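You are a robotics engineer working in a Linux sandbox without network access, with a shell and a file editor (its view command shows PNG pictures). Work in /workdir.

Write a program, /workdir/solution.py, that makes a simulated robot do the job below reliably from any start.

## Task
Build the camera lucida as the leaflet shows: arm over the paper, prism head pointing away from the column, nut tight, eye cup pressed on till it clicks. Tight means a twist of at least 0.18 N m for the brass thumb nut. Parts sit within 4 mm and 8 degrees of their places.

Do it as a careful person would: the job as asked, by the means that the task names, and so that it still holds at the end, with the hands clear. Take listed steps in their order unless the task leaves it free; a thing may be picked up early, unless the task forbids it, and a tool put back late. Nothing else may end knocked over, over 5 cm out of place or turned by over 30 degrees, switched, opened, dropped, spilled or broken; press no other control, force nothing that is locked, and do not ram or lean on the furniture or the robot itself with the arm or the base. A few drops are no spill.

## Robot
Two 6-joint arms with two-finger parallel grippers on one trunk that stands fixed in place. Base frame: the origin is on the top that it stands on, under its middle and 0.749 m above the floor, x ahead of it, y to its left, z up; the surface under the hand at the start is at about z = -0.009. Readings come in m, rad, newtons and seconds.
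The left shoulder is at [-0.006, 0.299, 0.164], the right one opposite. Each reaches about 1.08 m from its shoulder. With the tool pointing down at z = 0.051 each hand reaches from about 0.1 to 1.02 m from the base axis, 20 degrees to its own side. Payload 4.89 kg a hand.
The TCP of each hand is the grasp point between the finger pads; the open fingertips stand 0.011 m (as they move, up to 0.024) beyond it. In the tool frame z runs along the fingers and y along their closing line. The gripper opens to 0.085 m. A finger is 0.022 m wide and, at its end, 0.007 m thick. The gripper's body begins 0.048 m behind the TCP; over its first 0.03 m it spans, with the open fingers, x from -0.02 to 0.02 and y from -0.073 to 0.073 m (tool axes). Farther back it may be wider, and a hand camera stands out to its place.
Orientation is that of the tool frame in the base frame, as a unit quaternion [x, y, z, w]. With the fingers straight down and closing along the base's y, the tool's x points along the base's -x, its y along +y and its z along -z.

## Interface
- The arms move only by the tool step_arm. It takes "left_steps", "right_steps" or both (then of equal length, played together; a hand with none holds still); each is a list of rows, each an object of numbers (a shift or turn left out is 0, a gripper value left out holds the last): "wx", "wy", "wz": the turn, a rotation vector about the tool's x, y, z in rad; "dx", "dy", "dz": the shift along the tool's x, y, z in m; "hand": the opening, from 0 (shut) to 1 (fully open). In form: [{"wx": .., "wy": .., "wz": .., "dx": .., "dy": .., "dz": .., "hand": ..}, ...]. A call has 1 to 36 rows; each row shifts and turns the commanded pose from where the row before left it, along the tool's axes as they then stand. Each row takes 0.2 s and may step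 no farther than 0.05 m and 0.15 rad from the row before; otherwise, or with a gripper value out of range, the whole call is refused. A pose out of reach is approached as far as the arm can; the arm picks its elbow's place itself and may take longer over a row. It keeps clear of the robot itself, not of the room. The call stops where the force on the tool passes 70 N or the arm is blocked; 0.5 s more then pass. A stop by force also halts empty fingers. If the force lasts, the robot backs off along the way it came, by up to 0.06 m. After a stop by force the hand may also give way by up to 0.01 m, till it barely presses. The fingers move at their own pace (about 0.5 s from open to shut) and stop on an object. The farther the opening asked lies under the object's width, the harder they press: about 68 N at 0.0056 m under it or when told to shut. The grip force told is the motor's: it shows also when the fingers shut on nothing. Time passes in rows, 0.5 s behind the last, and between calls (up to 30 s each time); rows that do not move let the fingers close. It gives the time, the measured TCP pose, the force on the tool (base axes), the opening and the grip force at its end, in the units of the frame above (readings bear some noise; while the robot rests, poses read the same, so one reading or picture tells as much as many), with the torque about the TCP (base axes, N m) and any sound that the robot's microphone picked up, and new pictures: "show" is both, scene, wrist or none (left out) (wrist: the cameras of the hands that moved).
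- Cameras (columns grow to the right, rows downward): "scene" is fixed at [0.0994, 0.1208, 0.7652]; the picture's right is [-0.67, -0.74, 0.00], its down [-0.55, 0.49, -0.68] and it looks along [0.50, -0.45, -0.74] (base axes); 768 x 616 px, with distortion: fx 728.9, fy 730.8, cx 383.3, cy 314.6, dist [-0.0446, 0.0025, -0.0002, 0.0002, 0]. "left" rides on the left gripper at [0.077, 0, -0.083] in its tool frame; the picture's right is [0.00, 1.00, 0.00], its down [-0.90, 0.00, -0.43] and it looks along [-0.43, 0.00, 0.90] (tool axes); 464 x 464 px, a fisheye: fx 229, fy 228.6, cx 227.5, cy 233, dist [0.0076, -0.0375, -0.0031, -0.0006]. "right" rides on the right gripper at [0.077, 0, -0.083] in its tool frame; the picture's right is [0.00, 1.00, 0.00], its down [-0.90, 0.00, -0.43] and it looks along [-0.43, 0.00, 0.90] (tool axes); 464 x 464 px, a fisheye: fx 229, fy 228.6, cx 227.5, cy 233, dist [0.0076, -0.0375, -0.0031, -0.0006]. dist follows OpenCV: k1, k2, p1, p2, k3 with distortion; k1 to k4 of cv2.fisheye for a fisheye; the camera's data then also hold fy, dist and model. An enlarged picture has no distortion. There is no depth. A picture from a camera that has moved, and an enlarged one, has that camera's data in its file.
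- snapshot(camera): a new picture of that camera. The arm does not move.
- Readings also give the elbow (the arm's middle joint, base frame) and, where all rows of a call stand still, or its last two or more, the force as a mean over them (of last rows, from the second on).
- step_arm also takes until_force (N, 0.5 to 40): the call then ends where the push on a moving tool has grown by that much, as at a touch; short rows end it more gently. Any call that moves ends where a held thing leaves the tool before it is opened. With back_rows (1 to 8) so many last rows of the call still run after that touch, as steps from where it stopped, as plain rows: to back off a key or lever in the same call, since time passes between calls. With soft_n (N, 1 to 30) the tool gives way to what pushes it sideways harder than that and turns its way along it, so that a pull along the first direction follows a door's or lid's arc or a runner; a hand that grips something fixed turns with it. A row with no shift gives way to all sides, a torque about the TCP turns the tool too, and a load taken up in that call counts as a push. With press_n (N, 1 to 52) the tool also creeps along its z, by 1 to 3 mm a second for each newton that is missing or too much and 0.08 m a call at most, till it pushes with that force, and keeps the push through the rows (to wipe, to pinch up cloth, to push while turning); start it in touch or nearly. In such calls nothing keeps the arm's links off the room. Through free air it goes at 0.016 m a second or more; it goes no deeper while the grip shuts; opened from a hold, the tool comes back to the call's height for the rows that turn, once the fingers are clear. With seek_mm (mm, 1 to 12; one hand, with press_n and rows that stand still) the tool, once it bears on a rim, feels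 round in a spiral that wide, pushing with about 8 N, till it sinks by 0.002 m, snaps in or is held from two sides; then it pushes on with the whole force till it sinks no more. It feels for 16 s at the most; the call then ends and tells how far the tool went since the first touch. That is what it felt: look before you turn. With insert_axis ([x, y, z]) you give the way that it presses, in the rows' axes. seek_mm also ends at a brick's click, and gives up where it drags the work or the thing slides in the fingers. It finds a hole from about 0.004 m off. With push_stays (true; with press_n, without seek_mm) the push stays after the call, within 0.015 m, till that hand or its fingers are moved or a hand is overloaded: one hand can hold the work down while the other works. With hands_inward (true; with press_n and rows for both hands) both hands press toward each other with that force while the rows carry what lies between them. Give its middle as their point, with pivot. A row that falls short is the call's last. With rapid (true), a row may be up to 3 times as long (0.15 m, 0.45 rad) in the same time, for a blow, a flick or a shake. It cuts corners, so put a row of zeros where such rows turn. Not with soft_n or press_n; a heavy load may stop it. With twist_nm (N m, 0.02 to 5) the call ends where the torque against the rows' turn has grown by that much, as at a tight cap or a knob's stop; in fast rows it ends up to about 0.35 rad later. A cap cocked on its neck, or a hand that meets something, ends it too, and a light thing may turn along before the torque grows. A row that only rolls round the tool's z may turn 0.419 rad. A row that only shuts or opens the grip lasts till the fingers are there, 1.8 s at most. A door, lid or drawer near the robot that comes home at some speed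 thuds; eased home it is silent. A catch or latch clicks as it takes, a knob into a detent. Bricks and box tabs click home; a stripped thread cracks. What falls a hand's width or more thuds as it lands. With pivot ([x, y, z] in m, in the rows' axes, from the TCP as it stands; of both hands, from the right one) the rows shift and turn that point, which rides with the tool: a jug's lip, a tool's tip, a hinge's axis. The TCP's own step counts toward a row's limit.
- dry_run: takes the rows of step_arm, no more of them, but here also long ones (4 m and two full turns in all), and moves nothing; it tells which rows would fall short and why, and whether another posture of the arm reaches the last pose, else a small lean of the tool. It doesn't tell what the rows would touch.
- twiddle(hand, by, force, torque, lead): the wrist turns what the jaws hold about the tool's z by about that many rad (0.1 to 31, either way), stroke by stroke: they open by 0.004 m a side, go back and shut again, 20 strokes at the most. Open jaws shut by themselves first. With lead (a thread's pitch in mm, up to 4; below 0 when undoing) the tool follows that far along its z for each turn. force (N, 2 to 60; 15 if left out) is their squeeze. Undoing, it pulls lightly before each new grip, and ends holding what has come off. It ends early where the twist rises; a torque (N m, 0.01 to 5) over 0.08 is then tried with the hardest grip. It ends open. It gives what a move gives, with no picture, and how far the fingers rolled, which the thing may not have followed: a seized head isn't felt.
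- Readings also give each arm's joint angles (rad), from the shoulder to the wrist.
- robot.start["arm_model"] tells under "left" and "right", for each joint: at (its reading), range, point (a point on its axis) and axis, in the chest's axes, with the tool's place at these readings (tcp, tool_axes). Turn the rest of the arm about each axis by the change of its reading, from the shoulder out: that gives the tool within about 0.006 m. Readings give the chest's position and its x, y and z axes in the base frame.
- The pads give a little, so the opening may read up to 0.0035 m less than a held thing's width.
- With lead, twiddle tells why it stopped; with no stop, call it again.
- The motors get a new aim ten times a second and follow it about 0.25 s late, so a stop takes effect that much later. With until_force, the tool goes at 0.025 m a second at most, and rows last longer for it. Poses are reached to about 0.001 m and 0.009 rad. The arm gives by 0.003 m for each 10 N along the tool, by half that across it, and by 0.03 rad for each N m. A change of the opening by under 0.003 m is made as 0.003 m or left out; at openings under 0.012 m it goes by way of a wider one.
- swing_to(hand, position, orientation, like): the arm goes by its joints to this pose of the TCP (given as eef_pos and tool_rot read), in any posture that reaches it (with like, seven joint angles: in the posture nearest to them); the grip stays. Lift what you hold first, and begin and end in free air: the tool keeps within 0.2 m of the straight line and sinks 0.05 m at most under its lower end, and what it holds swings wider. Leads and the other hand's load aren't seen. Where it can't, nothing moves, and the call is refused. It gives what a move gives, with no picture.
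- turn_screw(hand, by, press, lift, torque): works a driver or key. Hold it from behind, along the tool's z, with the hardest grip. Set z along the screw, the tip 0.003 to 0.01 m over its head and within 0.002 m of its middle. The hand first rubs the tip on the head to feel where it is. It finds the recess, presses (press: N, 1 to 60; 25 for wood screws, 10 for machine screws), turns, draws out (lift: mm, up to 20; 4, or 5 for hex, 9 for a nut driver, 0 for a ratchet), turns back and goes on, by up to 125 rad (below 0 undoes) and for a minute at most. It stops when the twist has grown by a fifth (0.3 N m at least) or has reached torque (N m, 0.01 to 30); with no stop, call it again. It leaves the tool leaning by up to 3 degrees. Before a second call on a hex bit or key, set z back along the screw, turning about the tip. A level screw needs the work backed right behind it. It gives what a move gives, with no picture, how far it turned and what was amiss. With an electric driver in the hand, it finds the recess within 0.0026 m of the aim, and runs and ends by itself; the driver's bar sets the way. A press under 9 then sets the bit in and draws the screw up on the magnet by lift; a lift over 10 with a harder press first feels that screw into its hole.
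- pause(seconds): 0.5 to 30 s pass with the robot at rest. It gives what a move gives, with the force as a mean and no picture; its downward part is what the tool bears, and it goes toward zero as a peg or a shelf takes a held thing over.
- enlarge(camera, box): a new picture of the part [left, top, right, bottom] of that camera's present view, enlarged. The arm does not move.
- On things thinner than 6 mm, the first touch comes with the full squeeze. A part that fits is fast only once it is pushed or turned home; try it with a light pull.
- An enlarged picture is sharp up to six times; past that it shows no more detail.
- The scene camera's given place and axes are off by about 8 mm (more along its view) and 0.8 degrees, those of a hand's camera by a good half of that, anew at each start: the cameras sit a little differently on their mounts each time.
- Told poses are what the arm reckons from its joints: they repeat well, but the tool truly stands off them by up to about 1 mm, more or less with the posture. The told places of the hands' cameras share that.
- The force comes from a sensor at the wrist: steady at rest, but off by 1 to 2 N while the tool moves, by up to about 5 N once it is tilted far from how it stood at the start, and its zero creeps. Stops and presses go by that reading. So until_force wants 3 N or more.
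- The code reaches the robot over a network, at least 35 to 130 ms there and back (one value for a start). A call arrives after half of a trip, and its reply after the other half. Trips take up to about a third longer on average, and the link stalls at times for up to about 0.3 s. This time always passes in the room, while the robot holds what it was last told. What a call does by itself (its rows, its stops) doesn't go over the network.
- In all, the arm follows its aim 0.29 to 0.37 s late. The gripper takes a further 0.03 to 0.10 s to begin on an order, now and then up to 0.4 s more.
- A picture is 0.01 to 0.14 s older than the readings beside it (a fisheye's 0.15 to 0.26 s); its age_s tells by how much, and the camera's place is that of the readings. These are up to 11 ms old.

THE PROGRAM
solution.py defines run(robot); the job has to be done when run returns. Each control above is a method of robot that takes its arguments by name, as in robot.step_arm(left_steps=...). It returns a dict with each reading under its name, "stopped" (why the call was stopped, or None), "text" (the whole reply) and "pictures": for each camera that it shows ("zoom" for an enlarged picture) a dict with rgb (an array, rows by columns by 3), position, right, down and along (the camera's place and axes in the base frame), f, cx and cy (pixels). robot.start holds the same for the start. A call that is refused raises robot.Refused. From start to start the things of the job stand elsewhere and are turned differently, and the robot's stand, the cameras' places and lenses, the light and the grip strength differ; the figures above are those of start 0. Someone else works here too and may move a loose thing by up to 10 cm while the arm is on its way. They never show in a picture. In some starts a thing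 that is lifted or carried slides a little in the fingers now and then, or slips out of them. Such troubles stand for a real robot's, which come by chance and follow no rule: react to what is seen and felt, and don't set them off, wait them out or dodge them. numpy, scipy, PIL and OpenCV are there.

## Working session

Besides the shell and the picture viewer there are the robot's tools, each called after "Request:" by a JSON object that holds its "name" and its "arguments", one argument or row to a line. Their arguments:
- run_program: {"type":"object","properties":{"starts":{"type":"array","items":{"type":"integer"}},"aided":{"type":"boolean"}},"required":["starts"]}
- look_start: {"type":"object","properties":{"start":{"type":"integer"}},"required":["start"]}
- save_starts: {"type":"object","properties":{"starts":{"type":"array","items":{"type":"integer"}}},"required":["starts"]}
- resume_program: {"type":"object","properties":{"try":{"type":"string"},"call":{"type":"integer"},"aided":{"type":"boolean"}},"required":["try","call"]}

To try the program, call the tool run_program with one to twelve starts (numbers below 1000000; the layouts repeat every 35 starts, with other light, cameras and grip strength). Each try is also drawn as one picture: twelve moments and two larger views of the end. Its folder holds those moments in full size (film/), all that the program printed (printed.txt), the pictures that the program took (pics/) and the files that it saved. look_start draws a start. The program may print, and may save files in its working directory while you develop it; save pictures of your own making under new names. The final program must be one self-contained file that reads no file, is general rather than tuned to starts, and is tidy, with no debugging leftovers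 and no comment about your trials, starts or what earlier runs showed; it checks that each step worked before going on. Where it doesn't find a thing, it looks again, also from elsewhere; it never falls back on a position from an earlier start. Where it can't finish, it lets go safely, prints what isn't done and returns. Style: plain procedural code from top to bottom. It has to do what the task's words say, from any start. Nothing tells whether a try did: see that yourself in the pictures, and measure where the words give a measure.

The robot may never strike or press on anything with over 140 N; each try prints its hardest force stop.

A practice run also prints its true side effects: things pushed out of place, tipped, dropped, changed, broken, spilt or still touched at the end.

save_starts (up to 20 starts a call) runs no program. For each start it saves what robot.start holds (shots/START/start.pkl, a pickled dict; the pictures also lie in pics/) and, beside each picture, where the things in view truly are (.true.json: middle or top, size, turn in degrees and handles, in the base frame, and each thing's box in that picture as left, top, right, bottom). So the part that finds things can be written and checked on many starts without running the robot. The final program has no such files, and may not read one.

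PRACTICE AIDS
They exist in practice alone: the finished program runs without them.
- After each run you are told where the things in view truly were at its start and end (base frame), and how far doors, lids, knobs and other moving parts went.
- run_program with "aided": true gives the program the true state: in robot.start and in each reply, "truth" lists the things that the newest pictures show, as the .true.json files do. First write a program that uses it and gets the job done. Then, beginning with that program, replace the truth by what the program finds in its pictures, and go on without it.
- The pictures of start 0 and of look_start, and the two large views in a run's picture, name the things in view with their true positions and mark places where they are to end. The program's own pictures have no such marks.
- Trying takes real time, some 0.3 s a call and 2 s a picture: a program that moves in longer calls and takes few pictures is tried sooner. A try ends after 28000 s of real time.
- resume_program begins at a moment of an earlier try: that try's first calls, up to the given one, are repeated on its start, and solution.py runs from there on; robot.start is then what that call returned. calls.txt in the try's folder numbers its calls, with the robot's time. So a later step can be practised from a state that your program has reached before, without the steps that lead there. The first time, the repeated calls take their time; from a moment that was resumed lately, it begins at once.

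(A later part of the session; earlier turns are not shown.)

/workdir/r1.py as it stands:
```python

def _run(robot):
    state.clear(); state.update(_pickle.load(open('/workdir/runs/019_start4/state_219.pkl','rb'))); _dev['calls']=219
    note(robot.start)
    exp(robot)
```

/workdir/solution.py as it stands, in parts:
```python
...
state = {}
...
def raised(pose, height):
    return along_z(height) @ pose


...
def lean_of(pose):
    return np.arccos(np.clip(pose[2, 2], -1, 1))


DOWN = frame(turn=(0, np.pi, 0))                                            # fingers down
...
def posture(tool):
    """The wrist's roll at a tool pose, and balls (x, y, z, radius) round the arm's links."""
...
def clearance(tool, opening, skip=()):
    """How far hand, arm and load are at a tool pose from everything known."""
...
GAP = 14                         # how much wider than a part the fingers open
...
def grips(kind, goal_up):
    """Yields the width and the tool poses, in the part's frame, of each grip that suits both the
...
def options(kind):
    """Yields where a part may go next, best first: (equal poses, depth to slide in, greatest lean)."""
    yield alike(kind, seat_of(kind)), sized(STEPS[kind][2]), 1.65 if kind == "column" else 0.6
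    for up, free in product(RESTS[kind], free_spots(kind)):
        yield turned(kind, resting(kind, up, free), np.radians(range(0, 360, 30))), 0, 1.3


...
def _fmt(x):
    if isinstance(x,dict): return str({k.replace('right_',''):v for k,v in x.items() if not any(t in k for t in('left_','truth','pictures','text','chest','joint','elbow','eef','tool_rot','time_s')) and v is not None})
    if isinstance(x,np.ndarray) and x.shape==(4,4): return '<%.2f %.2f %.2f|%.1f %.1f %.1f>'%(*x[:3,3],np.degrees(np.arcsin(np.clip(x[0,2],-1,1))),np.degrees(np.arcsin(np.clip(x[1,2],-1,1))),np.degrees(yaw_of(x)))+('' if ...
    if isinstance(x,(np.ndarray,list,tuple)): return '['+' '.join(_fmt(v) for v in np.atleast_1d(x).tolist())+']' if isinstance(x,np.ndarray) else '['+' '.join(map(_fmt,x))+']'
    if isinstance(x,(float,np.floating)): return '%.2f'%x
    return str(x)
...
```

```bash
cd /workdir && cat src/b_vision.py src/d_find.py
```

```text
# ---------------------------------------------------------------- fitting shapes to pictures

def prepare(picture):
    """Adds a smoothed image to a picture, with the poses of camera, hand and load as it was taken."""
    told = frame(1000 * np.array(picture["position"]))
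    axes = np.stack([picture["right"], picture["down"], picture["along"]], 1)
    told[:3, :3] = Rotation.from_matrix(axes).as_matrix()
    image = cv2.GaussianBlur(np.float32(picture["rgb"]) + 40, (0, 0), 0.7)
    tool = told @ inv(CAMERA)
    load = {state["held"]: tool @ state["hold"]} if state["held"] else {}
    return dict(picture, told=told, image=image, tool=tool, opening=state["opening"], load=load)


def camera_of(view):
    return view["told"] @ state["mount"]


def project(view, points):
    local = apply(inv(camera_of(view)), points)
    if view.get("model") == "fisheye":
        radius = norm(local[..., :2], axis=-1, keepdims=True) + 1e-9
        angle = np.minimum(np.arctan2(radius, local[..., 2:]), 1.3)
        flat = local[..., :2] / radius * angle * np.polyval([*view["dist"][::-1], 1], angle ** 2)
    else:
        flat = local[..., :2] / np.maximum(local[..., 2:], 1)
    return flat * (view["f"], view.get("fy", view["f"])) + (view["cx"], view["cy"])


def sample(image, pixels):
    return cv2.remap(image, np.float32(pixels), None, cv2.INTER_LINEAR, borderMode=cv2.BORDER_REPLICATE)


def in_sight(view, points, others=()):
    """Tells which points lie in the picture, hidden neither by the fingers nor by other parts."""
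    pixels = project(view, points)
    size = np.array(view["image"].shape[1::-1])
    seen = ((pixels > 3) & (pixels < size - 4)).all(1)
    if view.get("model") == "fisheye":
        seen &= norm(pixels - size / 2, axis=1) < size[0] / 2 - 6
    eye = camera_of(view)[:3, 3]
    for side in (-1, 1):
        for inset, half, back, front in ((-8.5, 8, -16, fingertip(view["opening"])), (-8, 17, -70, -20)):
            to_finger = inv(view["tool"] @ frame((0, side * (view["opening"] / 2 - inset), 0)))
            seen &= unhidden(apply(to_finger, points), apply(to_finger, eye),
                             block(-11, 11, half, back, front)["solids"], 1)
    to_hand = inv(view["tool"])
    seen &= unhidden(apply(to_hand, points), apply(to_hand, eye), block(-150, 25, 50, -150, -48)["solids"], 1)
    for kind, pose in others:
        seen &= unhidden(apply(inv(pose), points) / state["scale"], apply(inv(pose), eye) / state["scale"],
                         SHAPES[kind]["solids"], 0.5)
    return seen


def match_edges(view, kind, pose, reach):
    """Looks across each visible edge sample for the picture's edge, up to reach mm away.

    Gives the samples' points, the pixels found, the normals, the weights and the misses in mm.
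    """
    eye = camera_of(view)[:3, 3]
    edges = visible_edges(kind, pose, eye)
    others = [item for item in {**state["poses"], **view["load"]}.items() if item[0] != kind]
    edges = edges[in_sight(view, apply(pose, sized(edges[:, :3])), others)]
    if len(edges) < 8:
        return np.zeros((0, 3)), np.zeros((0, 2)), np.zeros((0, 2)), np.zeros(0), np.zeros(0)
    points = apply(pose, sized(edges[:, :3]))
    pixels = project(view, points)
    tangents = project(view, points + 0.1 * edges[:, 3:] @ pose[:3, :3].T) - pixels
    tangents /= norm(tangents, axis=1, keepdims=True) + 1e-9
    normals = tangents[:, ::-1] * (1, -1)
    per_mm = view["f"] / norm(points.mean(0) - eye)
    reach = max(np.ceil(reach * per_mm), 2)
    offsets = np.arange(-reach - 1, reach + 1.1, 0.5)
    across = pixels[:, None] + offsets[:, None] * normals[:, None]
    profile = np.mean([sample(view["image"], across + k * tangents[:, None]) for k in (-2, 0, 2)], 0)
    slope = norm(profile[:, 2:] - profile[:, :-2], axis=2)
    before, here, after, offsets = slope[:, :-2], slope[:, 1:-1], slope[:, 2:], offsets[2:-2]
    peaks = (here > before) & (here >= after)
    contrast = peaks * here / profile[:, 2:-2].mean(2)
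    best = (np.arange(len(edges)), (np.sqrt(contrast) * np.exp(-1.5 * (offsets / reach) ** 2)).argmax(1))
    found = offsets[best[1]] + ((before - after) / np.minimum(before - 2 * here + after, -1e-9) * peaks)[best] / 4
    weights = np.clip((contrast[best] - 0.012) / 0.05, 0, 1)
    return edges[:, :3], pixels + found[:, None] * normals, normals, weights, abs(found) / np.clip(per_mm, 2.4, 4)


def robust_step(misses, weights, spread, offset, width):
    """One Gauss-Newton step on misses(step) that discounts outliers and keeps to a prior."""
    start = misses(0 * spread)
    slopes = np.stack([(misses(nudge) - start) * 1e3 for nudge in np.diag(spread) * 1e-3], 1)
    step = 0 * spread
    for _ in range(6):
        trust = weights / (1 + ((start + slopes @ step) / width) ** 2) / (3 * width) ** 2
        step = -np.linalg.solve(slopes.T @ (slopes * trust[:, None]) + np.eye(len(spread)),
                                slopes.T @ (trust * start) + offset / spread)
    return step * spread


def fit(kind, pose, views, spread, reach=2.5, axes=np.eye(4)):
    """Fits a part's pose to pictures; gives it and the share of its edges that were found.

    spread tells how far it may be off, as three shifts and three turns in the given axes.
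    """
    pivot = frame(middle(kind, pose), turn_of(axes))
    relative, spread, offset = inv(pivot) @ pose, np.array(spread, float), np.zeros(6)

    def moved(step):
        return pivot @ frame(*np.split(offset + step, 2)) @ relative

    def misses(step):
        return np.concatenate([((project(view, apply(moved(step), sized(m[0]))) - m[1]) * m[2]).sum(1)
                               for view, m in zip(views, matches)])

    for span in np.geomspace(reach, 0.4, 7):
        matches = [match_edges(view, kind, moved(0), span) for view in views]
        weights = np.concatenate([m[3] for m in matches])
        if weights.sum() < 8:
            return pose, 0.0
        offset += robust_step(misses, weights, spread, offset, max(np.median(abs(misses(0))), 0.6))
    return moved(0), agreement(kind, [(view, moved(0)) for view in views])


def agreement(kind, sightings):
    """The share of a part's visible edges that show in these (picture, pose) pairs."""
    matches = [match_edges(view, kind, pose, 1.2) for view, pose in sightings]
    found = np.concatenate([np.minimum(3 * m[3], 1) * (m[4] < 0.42) for m in matches])
    return found.sum() / (len(found) + 5)


def best_of(fits):
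    return max(fits, key=lambda item: item[1])


def from_above(view, image, centre, half, step):
    """The image as it lies on a level square round the centre, with x down and y across."""
    ticks = step * np.arange(-half, half + 1)
    points = centre + np.stack(np.meshgrid(ticks, ticks, [0], indexing="ij"), -1)[:, :, 0]
    return sample(image, project(view, points)), points


def search(views, kind, guesses, radius):
    """Slides each guessed pose about by up to radius; gives them with scores, the best match first."""
    centre = middle(kind, guesses[0])
    extent = norm(np.ptp(bounds(kind), axis=0))
    eyes = [camera_of(view)[:3, 3] for view in views]
    per_mm = views[0]["f"] / norm(centre - eyes[0])
    step = max(extent / 90, 0.8, 0.7 / per_mm)
    half, slide = int(0.65 * extent / step), int(radius / step) + 1
    fields = []
    for view in views:
        smooth = cv2.GaussianBlur(np.log(view["image"]), (0, 0), 0.4 * step * per_mm)
        plan, _ = from_above(view, smooth, centre, half + slide, step)
        slant = ((np.gradient(plan, axis=0) + 1j * np.gradient(plan, axis=1)) ** 2).sum(2)
        slant /= abs(slant) + 0.07 ** 2
        fields.append(cv2.GaussianBlur(np.float32(np.dstack([slant.real, slant.imag])), (0, 0), 1.0))
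    ranked = []
    for pose in guesses:
        match, length = 0, 0
        for eye, field in zip(eyes, fields):
            edges = visible_edges(kind, pose, eye)
            rays = apply(pose, sized([edges[:, :3], edges[:, :3] + edges[:, 3:]])) - eye
            starts, ends = (eye + rays * (centre[2] - eye[2]) / rays[..., 2:] - centre)[..., :2] / step
            strokes = (ends - starts) @ (1, 1j) + 1e-9
            strokes *= -strokes / abs(strokes)
            stencil = np.zeros((2 * half + 1, 2 * half + 1, 2), np.float32)
            cells = np.clip(np.rint(starts + half), 0, 2 * half).astype(int)
            np.add.at(stencil, tuple(cells.T), np.c_[strokes.real, strokes.imag])
            match += cv2.matchTemplate(field, stencil, cv2.TM_CCORR)
            length += abs(strokes).sum()
        _, score, _, (j, i) = cv2.minMaxLoc(match)
        ranked.append((score / length, frame(((i - slide) * step, (j - slide) * step, 0)) @ pose))
    return sorted(ranked, key=lambda item: -item[0])


def ways_round(kind, pose):
    """The pose and those that look different when it is turned about the upright."""
    repeats = SYMMETRY[kind] if abs(pose[2, 2]) > 0.99 else 1
    step = np.radians(10 if np.ptp(corners(kind, pose)[:, :2], axis=0).max() < 60 else 4)
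    return turned(kind, pose, [0] if repeats > 4 else np.arange(0, 2 * np.pi / repeats, step))


def distance_to(kind, spot):
    """How far a spot on the table is from a part; below 0 under it."""
    return box_distance([(*spot[:2], state["table"] + 10)], state["poses"][kind], bounds(kind))[0]


def colour_map(view):
    """The table from above: its points, which of them are seen, and colours against the mat's."""
    centre = np.array([*camera_of(view)[:2, 3], state["table"] + 15]) + (30, 0, 0)
    plan, points = from_above(view, np.log(np.float32(view["rgb"]) + 10), centre, 190, 2)
    plan = cv2.GaussianBlur(plan, (0, 0), 0.8)
    pixels = project(view, points)
    size = view["rgb"].shape[0]
    seen = (norm(pixels - size / 2, axis=2) < size / 2 - 8) & (pixels[..., 1] < 0.56 * size)
    near = plan[seen & (norm(points - centre, axis=2) < 220)]
    greenness = near @ (-0.7, 1, -0.3)
    red, green, blue = np.moveaxis(plan - np.median(near[greenness > np.percentile(greenness, 60)], 0), 2, 0)
    return points, seen, red - green, blue - green, green


def peaks_of(score, points, least, apart):
    """The highest peaks of a map, as (height, point)."""
    peaks = []
    while len(peaks) < 8 and score.max() > least:
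        _, height, _, (j, i) = cv2.minMaxLoc(score)
        peaks.append((height, points[i, j]))
        cv2.circle(score, (j, i), apart, 0, -1)
    return peaks


def likely_spots(view, kind):
    """Places on the mat that have the part's colour and about its size, the likeliest first."""
    points, seen, redder, bluer, lighter = colour_map(view)
    white = (lighter > 0.05) & (redder > 0.06) & (bluer > -0.1)
    brass = (redder > 0.08) & (redder < 0.55) & (lighter > -0.15)
    colour, width = {
        "board": (white, 110),
        "holder": ((redder > 0.2) & (redder < 0.7) & (bluer < -0.08) & (lighter > -0.55), 55),
        "column": (brass, 14),
        "arm": (white, 20),
        "nut": (brass, 20),
        "head": ((redder > 0.04) & (redder < 0.4) & (bluer > -0.02) & (lighter < -0.15), 26),
        "cup": ((redder > 0.7) & (bluer > -0.35), 18),
    }[kind]
    mat = (abs(redder) < 0.09) & (abs(bluer) < 0.12)

    def share(mask, side):
        return cv2.blur(np.float32(mask & seen), (int(side / 2) | 1,) * 2)

    score = (share(colour, width) - share(colour, 2.6 * width)) * np.minimum(share(mat, 2 * width + 60), 0.35)
    return [np.r_[point[:2], state["table"]] for _, point in peaks_of(score, points, 0.05, int(0.4 * width + 10))]


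def candidates(view, kind):
    """Rough poses of an upright part in a wide picture, the likeliest first."""
    spots = [spot for spot in likely_spots(view, kind)
             if kind == "board" or "board" not in state["poses"] or distance_to("board", spot) > 0]
    radius = 60 if kind in ("board", "arm") else 20
    ranked = [search([view], kind, ways_round(kind, resting(kind, UP, spot)), radius)[0] for spot in spots]
    return [item[1] for item in sorted(ranked, key=lambda item: -item[0])[:3] if item[0] > 0.25]


ON_TABLE = (5, 5, 0.5, 0.002, 0.002, 0.1)
ROUGHLY = (8, 8, 10, 0.02, 0.02, 0.1)
ANYHOW = (8, 8, 8, 0.15, 0.15, 0.15)
NEARBY = 45


def pin_down(view, kind, pose, radius, spread):
    """Finds a part within radius of a rough pose; gives its pose and how well that fits."""
    fits = []
    for height in (0, -10, 10) if spread == ROUGHLY else (0,):
        guesses = turned(kind, raised(pose, height), np.radians(np.arange(-15, 16, 3)))
        rough = search([view], kind, guesses, radius)[0][1]
        fits.append(fit(kind, fit(kind, rough, [view], spread)[0], [view], spread))
    return best_of(fits)


def fit_all_round(kind, pose, views, spread):
    """Fits a part to pictures from several sides; in judging it, each may be a little off."""
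    pose = fit(kind, fit(kind, pose, views, spread)[0], views, spread, 1.5)[0]
    play = (0.4, 0.4, 0.4, 0.003, 0.003, 0.003)
    return pose, agreement(kind, [(view, fit(kind, pose, [view], play, 1)[0]) for view in views])


def possible(kind, pose):
    """Tells whether a part can lie so, rather than in the table or in something else."""
    return (pose[2, 3] - underside(kind, pose[2, :3]) > state["table"] - 6
            and room_round(apply(pose, sized(SHAPES[kind]["boxes"].mean(1))), [kind]).min() > -3)


def likeliest(views, kind, guesses, count):
    return list(islice((pose for _, pose in search(views, kind, guesses, NEARBY) if possible(kind, pose)), count))


def best_possible(views, kind, guesses):
    fits = [fit_all_round(kind, pose, views, ANYHOW) for pose in guesses]
    return best_of((pose, quality * possible(kind, pose)) for pose, quality in fits)


def recognise(views, kind, spot):
    """Finds a part near a spot, however it lies; gives its pose and how well that fits.

    The poses in which it rests on a level top are tried first, then ever finer tilts of the best.
    As its body looks much the same on any face, the best is also tried turned over.
    """
    likely = [pose for up in {UP, *RESTS[kind]} for pose in likeliest(views, kind, [
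        pose for height in range(0, 35, 7) for pose in ways_round(kind, resting(kind, up, spot + (0, 0, height)))], 4)]
    body = sized(SHAPES[kind]["boxes"][0].mean(0))
    turnovers = [frame(body, turn) @ frame(-body) for turn in Rotation.create_group("O").as_rotvec()]
    chance, best = np.random.default_rng(0), (None, 0)
    for wobble in (0.35, 0.2, 0.1, 0) if likely else ():
        pose = best_possible(views, kind, likely)[0]
        overturned = [pose @ turn for turn in turnovers if possible(kind, pose @ turn)]
        best = best_of([best, best_possible(views, kind, [pose] + overturned)])
        log("recognise", wobble, best[1])
        if best[1] > 0.78 or not wobble:
            break
        guesses = []
        for pose in 1500 // len(likely) * likely:
            tilted = frame(turn=chance.normal(0, wobble, 3) * (1, 1, 0.4)) @ pose
            centre = (*spot[:2], middle(kind, pose)[2] + chance.normal(0, 12 * wobble))
            guesses.append(frame(centre - middle(kind, tilted)) @ tilted)
        likely = likeliest(views, kind, guesses, 16) or likely
    return best


def changed_spots(before, after):
    """Places where something other than the mat has appeared between two sets of wide pictures."""
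    changes = []
    for old, new in zip(before, after):
        points, seen, redder, bluer, lighter = colour_map(new)
        was, now = np.dstack(colour_map(old)[2:]), np.dstack([redder, bluer, lighter])
        beyond = now - np.clip(now, cv2.erode(was, np.ones((5, 5))), cv2.dilate(was, np.ones((5, 5))))
        fresh = seen & (norm(beyond * (1, 1, 0.7), axis=2) > 0.1) & ((abs(redder) > 0.07) | (abs(bluer) > 0.12))
        changes += peaks_of(cv2.GaussianBlur(np.float32(fresh), (0, 0), 12), points, 0.015, 35)
    spots = []
    for _, point in sorted(changes, key=lambda item: -item[0]):
        if all(norm(point[:2] - other[:2]) > 45 for other in spots):
            spots.append(np.r_[point[:2], state["table"]])
    return spots[:5]


def find_leaflets(views):
    """The slanted leaflets beside the work as obstacles, from where their feet meet the mat."""
    foot = []
    for view in views:
        points, seen, redder, bluer, lighter = colour_map(view)
        white = seen & (lighter > -0.25) & (redder > 0.06) & (redder < 0.35) & (bluer > -0.07)
        mat = seen & (redder < 0.06) & (abs(bluer) < 0.12)
        behind = np.mean([np.roll(white, k, 1) for k in range(1, 30)], 0)
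        foot.append(points[white & ~np.roll(white, -1, 1) & np.roll(mat, -3, 1) & np.roll(mat, -4, 1)
                           & np.roll(mat, -7, 1) & (behind > 0.6)])
    foot = np.vstack(foot)
    foot = foot[box_distance(foot, state["poses"]["board"], bounds("board")) > 12]
    leaflets = []
    while len(leaflets) < 2:
        lines = []
        for angle in np.radians(np.arange(-45, 46)):
            across = apply(spin(-angle), foot)[:, 1]
            counts, levels = np.histogram(across, np.arange(-1500, 1000, 4))
            counts = np.convolve(counts, (1, 1), "same")
            lines.append((counts.max(), angle, levels[counts.argmax()]))
        count, angle, level = max(lines)
        if count < 100:
            break
        local = apply(spin(-angle), foot)
        left, right = np.percentile(local[abs(local[:, 1] - level) < 5, 0], (1, 99))
        extra = np.clip(440 - (right - left), 20, 110)
        leaflets.append((spin(angle) @ frame((0, level - 6, state["table"]), (np.radians(30), 0, 0)),
                         np.array([(left - extra, -150, 0), (right + extra, 0, 335)])))
        foot = foot[abs(local[:, 1] - level) > 12]
    return leaflets


# ---------------------------------------------------------------- finding things

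# Where the hand goes to look over the table, from its arm's base. The first three cover its reach.
LOOKOUTS = [(490, 70), (320, 70), (660, 70), (620, 230), (380, 230), (330, -70), (600, -70)]
THREE_SIDES = (-2, 0, 2)         # rolls of the wrist
GOOD_FIT = 0.55


def lookout(index):
    return frame((*(state["base"][:2] + LOOKOUTS[index]), state["table"] + CRUISE)) @ DOWN


def features(kind, pose):
    """Points round what is worth seeing of a part."""
    if kind == "board":
        return apply(pose, sized([(x, y, z) for x in (-27, 70) for y in (-80, 80) for z in (22, 56)]))
    return corners(kind, pose)


def spot(robot, view, kind):
    """Looks for an upright part in a wide picture and confirms it in an enlarged one.

    The holder counts as found only with the column standing in it.
    """
    for rough in [state["poses"]["holder"] @ along_z(sized(6.5))] if kind == "column" else candidates(view, kind):
        close = close_look(robot, features(kind, rough))
        pose, quality = best_of(pin_down(close, kind, way, 15, ON_TABLE if state["calibrated"] else ROUGHLY)
                                for way in turned(kind, rough, (0, np.pi)[:1 + (SYMMETRY[kind] == 1)]))
        log("spot", kind, quality, pose, shot=([close], kind, pose))
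        if quality > GOOD_FIT:
            state["poses"][kind] = pose
            if kind != "holder" or spot(robot, view, "column"):
                return True
            del state["poses"][kind]
    return False


def wide_look(robot, index):
    travel(robot, lookout(index))
    return prepare(robot.snapshot(camera="right")["pictures"]["right"])


def survey(robot, kinds, at_least=0):
    """Goes from lookout to lookout till all these parts are found; gives the pictures and what is missing."""
    missing, views = list(kinds), []
    while len(views) < (len(LOOKOUTS) if missing else at_least):
        views.append(wide_look(robot, len(views)))
        missing = [kind for kind in missing if not spot(robot, views[-1], kind)]
    return views, missing


def go_round(robot, point, angles):
    """Takes the hand to each (roll, lean, distance) over a point, or as near as is clear, and yields there."""
    inward = (lookout(0)[:3, 3] - point) * (1, 1, 0)
    for roll, lean, distance in angles:
        for aside, farther in sorted(product((0, 45, 90, 135), (0, 40, 80, 130)), key=sum):
            over = frame(point + aside * inward / max(norm(inward), 1)) @ DOWN
            back = frame((0.45 * max(distance + farther - 80, 0), 0, -distance - farther))
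            tool = over @ spin(roll - posture(over)[0]) @ frame(turn=(0, lean, 0)) @ back
            if list(workable(robot, [tool], state["opening"], least=20)):
                travel(robot, tool)
                yield
                break


def examine(robot, *kinds):
    """Looks at parts from three sides and fits them anew; gives those that are not in their places."""
    points = corners(kinds[0], state["poses"][kinds[0]])
    top = np.r_[points.mean(0)[:2], points[:, 2].max()]
    views = [[close_look(robot, features(kind, state["poses"][kind]), 20) for kind in kinds]
             for _ in go_round(robot, top, [(roll, 0, 80) for roll in THREE_SIDES])]
    missing = list(kinds)
    for kind, own in zip(kinds, zip(*views)):
        rough = state["poses"][kind]
        heights, spread = ([0], ON_TABLE) if kind == "board" else ([-3, 0, 3], ANYHOW)
        guesses = [rough] + [search(own, kind, [raised(rough, height)], 8)[0][1] for height in heights]
        pose, quality = best_of(fit_all_round(kind, guess, own, spread) for guess in guesses)
        log("examine", kind, quality, pose, "change", inv(state["poses"][kind]) @ pose, shot=(own, kind, pose))
        if quality > GOOD_FIT and len(own) > 1:
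            state["poses"][kind] = pose
            missing.remove(kind)
    return missing


def hunt(robot, kind):
    """Seeks a lost part: where the table has changed, where it was, at its seat, and by its colour."""
    last = np.r_[middle(kind, state["poses"].pop(kind, seat_of(kind)))[:2], state["table"]]
    views, _ = survey(robot, [], 3)
    changes = changed_spots(state["before"], views)
    by_colour = (place for index in range(len(LOOKOUTS)) for place in likely_spots(wide_look(robot, index), kind)[:2])
    extent, tried = norm(np.ptp(bounds(kind), axis=0)), []
    for place in chain(changes[:2], [last, seat_of(kind)[:3, 3]], changes[2:], by_colour):
        if all(norm(place - other) > 20 for other in tried):
            tried.append(place)
            points = ring(extent / 2 + NEARBY, 15)["edges"][0][:, :3] + place
            views = [close_look(robot, points)
                     for _ in go_round(robot, place, [(roll, 0, 100 + 0.7 * extent) for roll in THREE_SIDES])]
            pose, quality = recognise(views, kind, place) if len(views) > 1 else (None, 0)
            log("hunt", kind, place, quality, pose, shot=(views, kind, pose) if quality else None)
            if quality > GOOD_FIT:
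                state["poses"][kind] = max(alike(kind, pose), key=lambda way: way[:3, 0] @ seat_of(kind)[:3, 0])
                if not examine(robot, kind):
                    return
                del state["poses"][kind]
    raise Failed("it was not found")


def find_work(robot):
    """Finds the board again, with all that is built on it."""
    if survey(robot, ["board"])[1]:
        raise Failed("the board was not found")
    for kind in state["built"]:
        state["poses"][kind] = seat_of(kind)
    missing = examine(robot, *reversed(state["built"]), "board")
    if missing:
        raise Failed("not seen in place: " + ", ".join(missing))


def locate(robot, kind):
    """Measures where a part is; near its seat, together with the work."""
    missing = [kind]
    if kind in state["poses"]:
        near = norm((state["poses"][kind] - seat_of(kind))[:3, 3]) < 20
        missing = examine(robot, kind, *([*state["built"], "board"] if near else []))
    if set(missing) - {kind}:
        find_work(robot)
        state["poses"][kind] = seat_of(kind)
        missing = examine(robot, kind)
    if missing:
        hunt(robot, kind)
        find_work(robot)


def calibrate(robot):
    """Measures the camera's true mount, the table's height and the kit's size on the board."""
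    board = state["poses"]["board"]
    angles = [(0, 0, 150), (-2.4, 0, 50), (-0.8, 0, 50), (0.8, 0, 50), (2.4, 0, 50), (1.57, -0.5, 50), (0, 0.4, 50)]
    views, matches = [], []
    for _ in go_round(robot, apply(board, sized((0, 0, 56))), angles):
        view = close_look(robot, features("board", board))
        pose, quality = pin_down(view, "board", board, 30, ROUGHLY)
        log("calib view", quality, pose, shot=([view], "board", pose))
        if quality > GOOD_FIT:
            views.append(view)
            matches.append(match_edges(view, "board", pose, 0.6))
    if len(views) < 5:
        raise Failed("the board was not seen well enough to calibrate the camera")

    def adopt(values):
        state["mount"], state["scale"] = frame(values[6:9], values[9:12]), USUAL_SCALE + values[12]
        return board @ frame(values[:3], values[3:6])

    def misses(step):
        pose = adopt(offset + step)
        return np.concatenate([((project(view, apply(pose, sized(m[0]))) - m[1]) * m[2]).sum(1)
                               for view, m in zip(views, matches)])

    offset, spread = np.zeros(13), np.array([20, 20, 20, 0.001, 0.001, 0.1, 5, 5, 5, 0.01, 0.01, 0.01, 0.05])
    for width in (20, 5, 2, 1, 0.6, 0.6, 0.6):
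        offset += robust_step(misses, np.concatenate([m[3] for m in matches]), spread, offset, width)
        if width <= 1:
            matches = [match_edges(view, "board", adopt(offset), 0.6) for view in views]
    log("calibrated", offset[6:9], offset[9:12] * 1e3, 1e3 * (USUAL_SCALE + offset[12]), adopt(offset), np.median(abs(misses(0))), [round(agreement("board", [(view, adopt(offset))]), 2) for view in views])
    if min(agreement("board", [(view, adopt(offset))]) for view in views) < 0.4:
        adopt(0 * offset)
        raise Failed("the pictures of the board do not agree")
    board = adopt(offset)
    state["poses"]["board"] = frame(board[:3, 3]) @ spin(yaw_of(board))
    state.update(table=board[2, 3], calibrated=True)
```

```bash
cd /workdir && cat devlib.py rdev.py mkres.py build.py edit.py lg; ls /tmp/m2.jpg
```

```text
# ---- development only
import pickle as _pickle, sys as _sys
_dev = dict(n=0, calls=0, out=None)
def overlay(view,items,k=1):
    im=cv2.resize(np.ascontiguousarray(view['rgb'][...,::-1]),None,fx=k,fy=k,interpolation=cv2.INTER_CUBIC)
    for kind,pose in items:
        m=match_edges(view,kind,pose,1.2)
        for p,w,e in zip(project(view,apply(pose,sized(m[0]))),m[3],m[4]):
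            cv2.circle(im,tuple(int(x) for x in((p+.5)*k-.5)*16),18,(255,0,255) if w>.2 and e<.42 else (255,255,0),-1,cv2.LINE_AA,4)
    return im
def _fmt(x):
    if isinstance(x,dict): return str({k.replace('right_',''):v for k,v in x.items() if not any(t in k for t in('left_','truth','pictures','text','chest','joint','elbow','eef','tool_rot','time_s')) and v is not None})
    if isinstance(x,np.ndarray) and x.shape==(4,4): return '<%.2f %.2f %.2f|%.1f %.1f %.1f>'%(*x[:3,3],np.degrees(np.arcsin(np.clip(x[0,2],-1,1))),np.degrees(np.arcsin(np.clip(x[1,2],-1,1))),np.degrees(yaw_of(x)))+('' if x[2,2]>0 else 'v')
    if isinstance(x,(np.ndarray,list,tuple)): return '['+' '.join(_fmt(v) for v in np.atleast_1d(x).tolist())+']' if isinstance(x,np.ndarray) else '['+' '.join(map(_fmt,x))+']'
    if isinstance(x,(float,np.floating)): return '%.2f'%x
    return str(x)
def log(*a,shot=None):
    t=''
    if shot:
        _dev['n']+=1;t=' #%d'%_dev['n']
        cv2.imwrite('o%03d.jpg'%_dev['n'],np.hstack([cv2.resize(overlay(v,[shot[1:]]),(640,640)) for v in shot[0]]),[1,90])
        _pickle.dump(([({k:x for k,x in v.items() if k not in('image','rgb')},cv2.imencode('.jpg',v['rgb'],[1,97])[1]) for v in shot[0]],shot[1:],{k:v for k,v in state.items() if k not in('reply','lens')}),open('o%03d.pkl'%_dev['n'],'wb'))
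    with open('log.txt','a') as f: print('c%d t%.0f'%(_dev['calls'],_dev.get('t',0)),*map(_fmt,a),t,file=f)
def mark(tag):
    log('MARK',tag)
    _pickle.dump({k:v for k,v in state.items() if k not in('reply',)},open('state_%d.pkl'%_dev['calls'],'wb'))
def scene_shot(robot,P,h=52):
    c=_dev['scene'];d=P/1e3-c['position'];z=d@c['along']
    u,v=np.clip([c['cx']+c['f']*(d@c['right'])/z,c['cy']+c['f']*(d@c['down'])/z],h,[768-h,616-h])
    r=robot.enlarge(camera='scene',box=[int(u-h),int(v-h),int(u+h),int(v+h)])['pictures']['zoom']
    _dev['n']+=1;cv2.imwrite('o%03d.jpg'%_dev['n'],r['rgb'][...,::-1]);log('scene #%d'%_dev['n']);return r
def show_under(robot,kind):
    back=state['tool'];P=np.array([480,-230,260.]);d=_dev['scene']['position']*1e3-P;a=np.arctan2(d[1],d[0])
    up=frame(P)@DOWN;travel(robot,up)
    for tilt in(1.9,1.7,1.5,1.3):
        t=frame(P,tilt*np.array([np.sin(a),-np.cos(a),0]))@DOWN
        if reachable(robot,[t]): break
    play(robot,through([t],25,0.07)+[t,t])
    r=scene_shot(robot,apply(t@state['hold'],(0,0,0)))
    _pickle.dump((r,state['tool']@state['hold'],state['scale']),open('under_%s.pkl'%kind,'wb'))
    play(robot,through([up],25,0.07)+[up,up]);check_hold(robot)
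def load_shot(f):
    vs,(kind,pose),st=_pickle.load(open(f,'rb'));state.clear();state.update(st)
    return [dict(prepare(dict(v,rgb=cv2.imdecode(b,1))),opening=v['opening'],load=v.get('load',{})) for v,b in vs],kind,pose
class _Spy:
    def __init__(s,r): s.r=r;s.start=r.start;s.Refused=r.Refused
    def __getattr__(s,n):
        def call(**k):
            r=getattr(s.r,n)(**k);_dev['calls']+=1;_dev['t']=r.get('time_s') or _dev.get('t',0)
            if n=='dry_run':
                if 'dry' not in _dev or 'short' in r['text']: log('dry',r['text'][:110]);_dev['dry']=1
            elif n=='step_arm':
                x={a:b for a,b in r.items() if b and not any(t in a for t in('left_','right_','truth','pictures','text','chest','joints allow','time_s','stopped in'))}
                if x and 'as much as was asked' not in str(x) or 'heard' in x: log('  !',str(x)[:300])
            return r
        return call
if 'run' in globals():
    _run=run
    def run(robot):
        _dev['scene']=robot.start['pictures'].get('scene')
        _run(_Spy(robot))
# development: give up early when a part is not found twice
_hunt=hunt
def hunt(robot,kind):
    try: _hunt(robot,kind)
    except Failed as e:
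        log('FAILED hunt',kind,str(e)); mark('failed')
        if 'not found' in str(e): raise SystemExit
        raise
__run=run
def run(robot):
    try: __run(robot)
    except SystemExit: print('gave up')
    except Exception:
        import traceback; t=traceback.format_exc(); log('FAILED',t); print(t[-300:])
import sys
# usage: mkres.py rundir call  -> r1.py that resumes build() from a saved state
open('r1.py','w').write('''
def _run(robot):
    state.clear(); state.update(_pickle.load(open('/workdir/runs/%s/state_%s.pkl','rb'))); _dev['calls']=%s
    note(robot.start)
    %s
'''%(sys.argv[1],sys.argv[2],sys.argv[2],sys.argv[3]))
import sys,glob,re
s=''.join(open(f).read() for f in sorted(glob.glob('src/*.py')))
if 'final' in sys.argv: s=re.sub(r'(?m)^ *(log|mark|scene_shot)\(.*\n','',s)
else: s+=open('devlib.py').read()
for a in sys.argv[1:]:
    if a.endswith('.py'): s+=open(a).read()
compile(s,'solution.py','exec');open('solution.py','w').write(s)
def sub(p,pairs):
    p=[f for f in __import__("glob").glob("src/*.py") if f[4]==p][0]
    s=open(p).read()
    for a,b in pairs:
        if isinstance(a,tuple):
            i=s.index(a[0]); j=s.index(a[1],i) if a[1] else len(s); s=s[:i]+b+s[j:]
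        else:
            assert a in s,a; s=s.replace(a,b)
    open(p,"w").write(s)
#!/bin/bash
# usage: lg rundir [pattern] [max]
grep -E "${2:-.}" runs/$1/log.txt | grep -vE "  fits|calib view|dry every|spot [a-z]+ 0\.[0-4]" | cut -c1-${W:-230} | head -${3:-70}
/tmp/m2.jpg
```

View /tmp/m2.jpg

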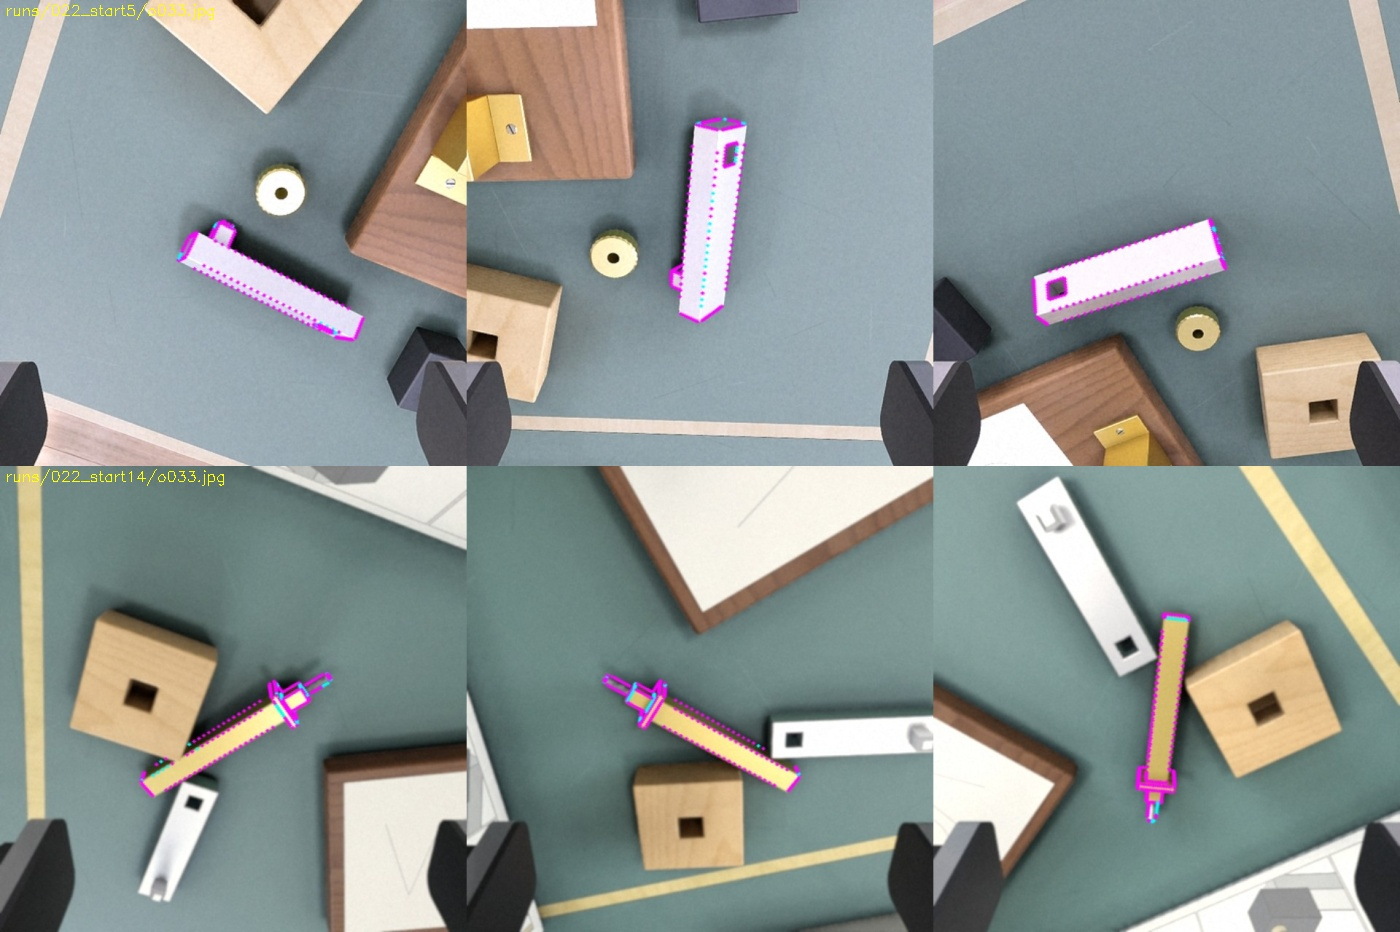

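```bash
cd /workdir && cat > tplan.py <<'EOF'
import sys,pickle,time
sys.argv=sys.argv[:1]+sys.argv[1:]
exec(open('solution.py').read())
def log(*a,**k): print(*map(_fmt,a))
class R:
    n=0
    def dry_run(s,**k): s.n+=1; return {'text':'ok'}
for f,kind in (('runs/022_start5/state_178.pkl','arm'),('runs/022_start14/state_131.pkl','column')):
    state.clear(); state.update(pickle.load(open(f,'rb')))
    pose=state['poses'][kind]
    print(kind,_fmt(pose),'table',state['table'],'scale',state['scale'],'far',state['far end'])
    seen=set()
    for option in options(kind):
        goal=option[0][0]
        key=tuple(goal[2,:3].round(2))+(option[1],)
        if key in seen: continue
        seen.add(key)
        for width,tools in grips(kind,goal[2,:3]):
            print(key,round(width),len(tools),[(round(np.degrees(lean_of(pose@t@DOWN))),round(posture(pose@t)[0],1),round(min(clearance(raised(pose@t,h),width+GAP,[kind]) for h in (0,22,45)),1)) for t in tools])
EOF
python3 tplan.py
```

```text
arm <579.79 -337.47 10.65|-10.3 -53.9 -12.6>v table -7.102054963353575 scale 0.9324964071046645 far 665.1651524105947
(np.float64(-0.0), np.float64(0.0), np.float64(1.0), np.float64(28.441140416692267)) 24 0 []
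(np.float64(-0.0), np.float64(0.0), np.float64(1.0), np.float64(28.441140416692267)) 14 0 []
(np.float64(0.0), np.float64(0.0), np.float64(1.0), 0) 24 0 []
(np.float64(0.0), np.float64(0.0), np.float64(1.0), 0) 14 0 []
(np.float64(0.0), np.float64(0.71), np.float64(0.71), 0) 24 0 []
(np.float64(0.0), np.float64(0.71), np.float64(0.71), 0) 14 0 []
(np.float64(0.0), np.float64(-0.71), np.float64(0.71), 0) 24 0 []
(np.float64(0.0), np.float64(-0.71), np.float64(0.71), 0) 14 0 []
(np.float64(1.0), np.float64(0.0), np.float64(0.0), 0) 24 0 []
(np.float64(1.0), np.float64(0.0), np.float64(0.0), 0) 14 0 []
(np.float64(-1.0), np.float64(0.0), np.float64(0.0), 0) 24 0 []
(np.float64(-1.0), np.float64(0.0), np.float64(0.0), 0) 14 0 []
(np.float64(0.0), np.float64(1.0), np.float64(0.0), 0) 24 0 []
(np.float64(0.0), np.float64(1.0), np.float64(0.0), 0) 14 0 []
(np.float64(0.0), np.float64(-1.0), np.float64(0.0), 0) 24 0 []
(np.float64(0.0), np.float64(-1.0), np.float64(0.0), 0) 14 0 []
(np.float64(0.16), np.float64(0.0), np.float64(-0.99), 0) 24 0 []
(np.float64(0.16), np.float64(0.0), np.float64(-0.99), 0) 14 0 []
column <714.50 -400.44 4.66|-46.3 -43.6 -46.3> table -2.310660360105917 scale 0.9691071075541973 far 721.4911108706658
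(np.float64(-0.0), np.float64(-0.0), np.float64(1.0), np.float64(32.94964165684271)) 23 4 [(72, np.float64(-1.6), np.float64(-91.7)), (72, np.float64(1.5), np.float64(-91.7)), (57, np.float64(-1.4), np.float64(-54.4)), (57, np.float64(1.7), np.float64(-54.4))]
(np.float64(-0.0), np.float64(-0.0), np.float64(1.0), np.float64(32.94964165684271)) 14 8 [(42, np.float64(-1.2), np.float64(-36.8)), (42, np.float64(1.9), np.float64(-36.8)), (27, np.float64(-1.2), np.float64(-1.6)), (27, np.float64(2.0), np.float64(-1.6)), (12, np.float64(-1.1), np.float64(-4.8)), (12, np.float64(2.0), np.float64(-4.8)), (3, np.float64(-1.0), np.float64(-7.5)), (3, np.float64(2.1), np.float64(-7.5))]
(np.float64(1.0), np.float64(0.0), np.float64(0.05), 0) 23 0 []
(np.float64(1.0), np.float64(0.0), np.float64(0.05), 0) 14 0 []
```

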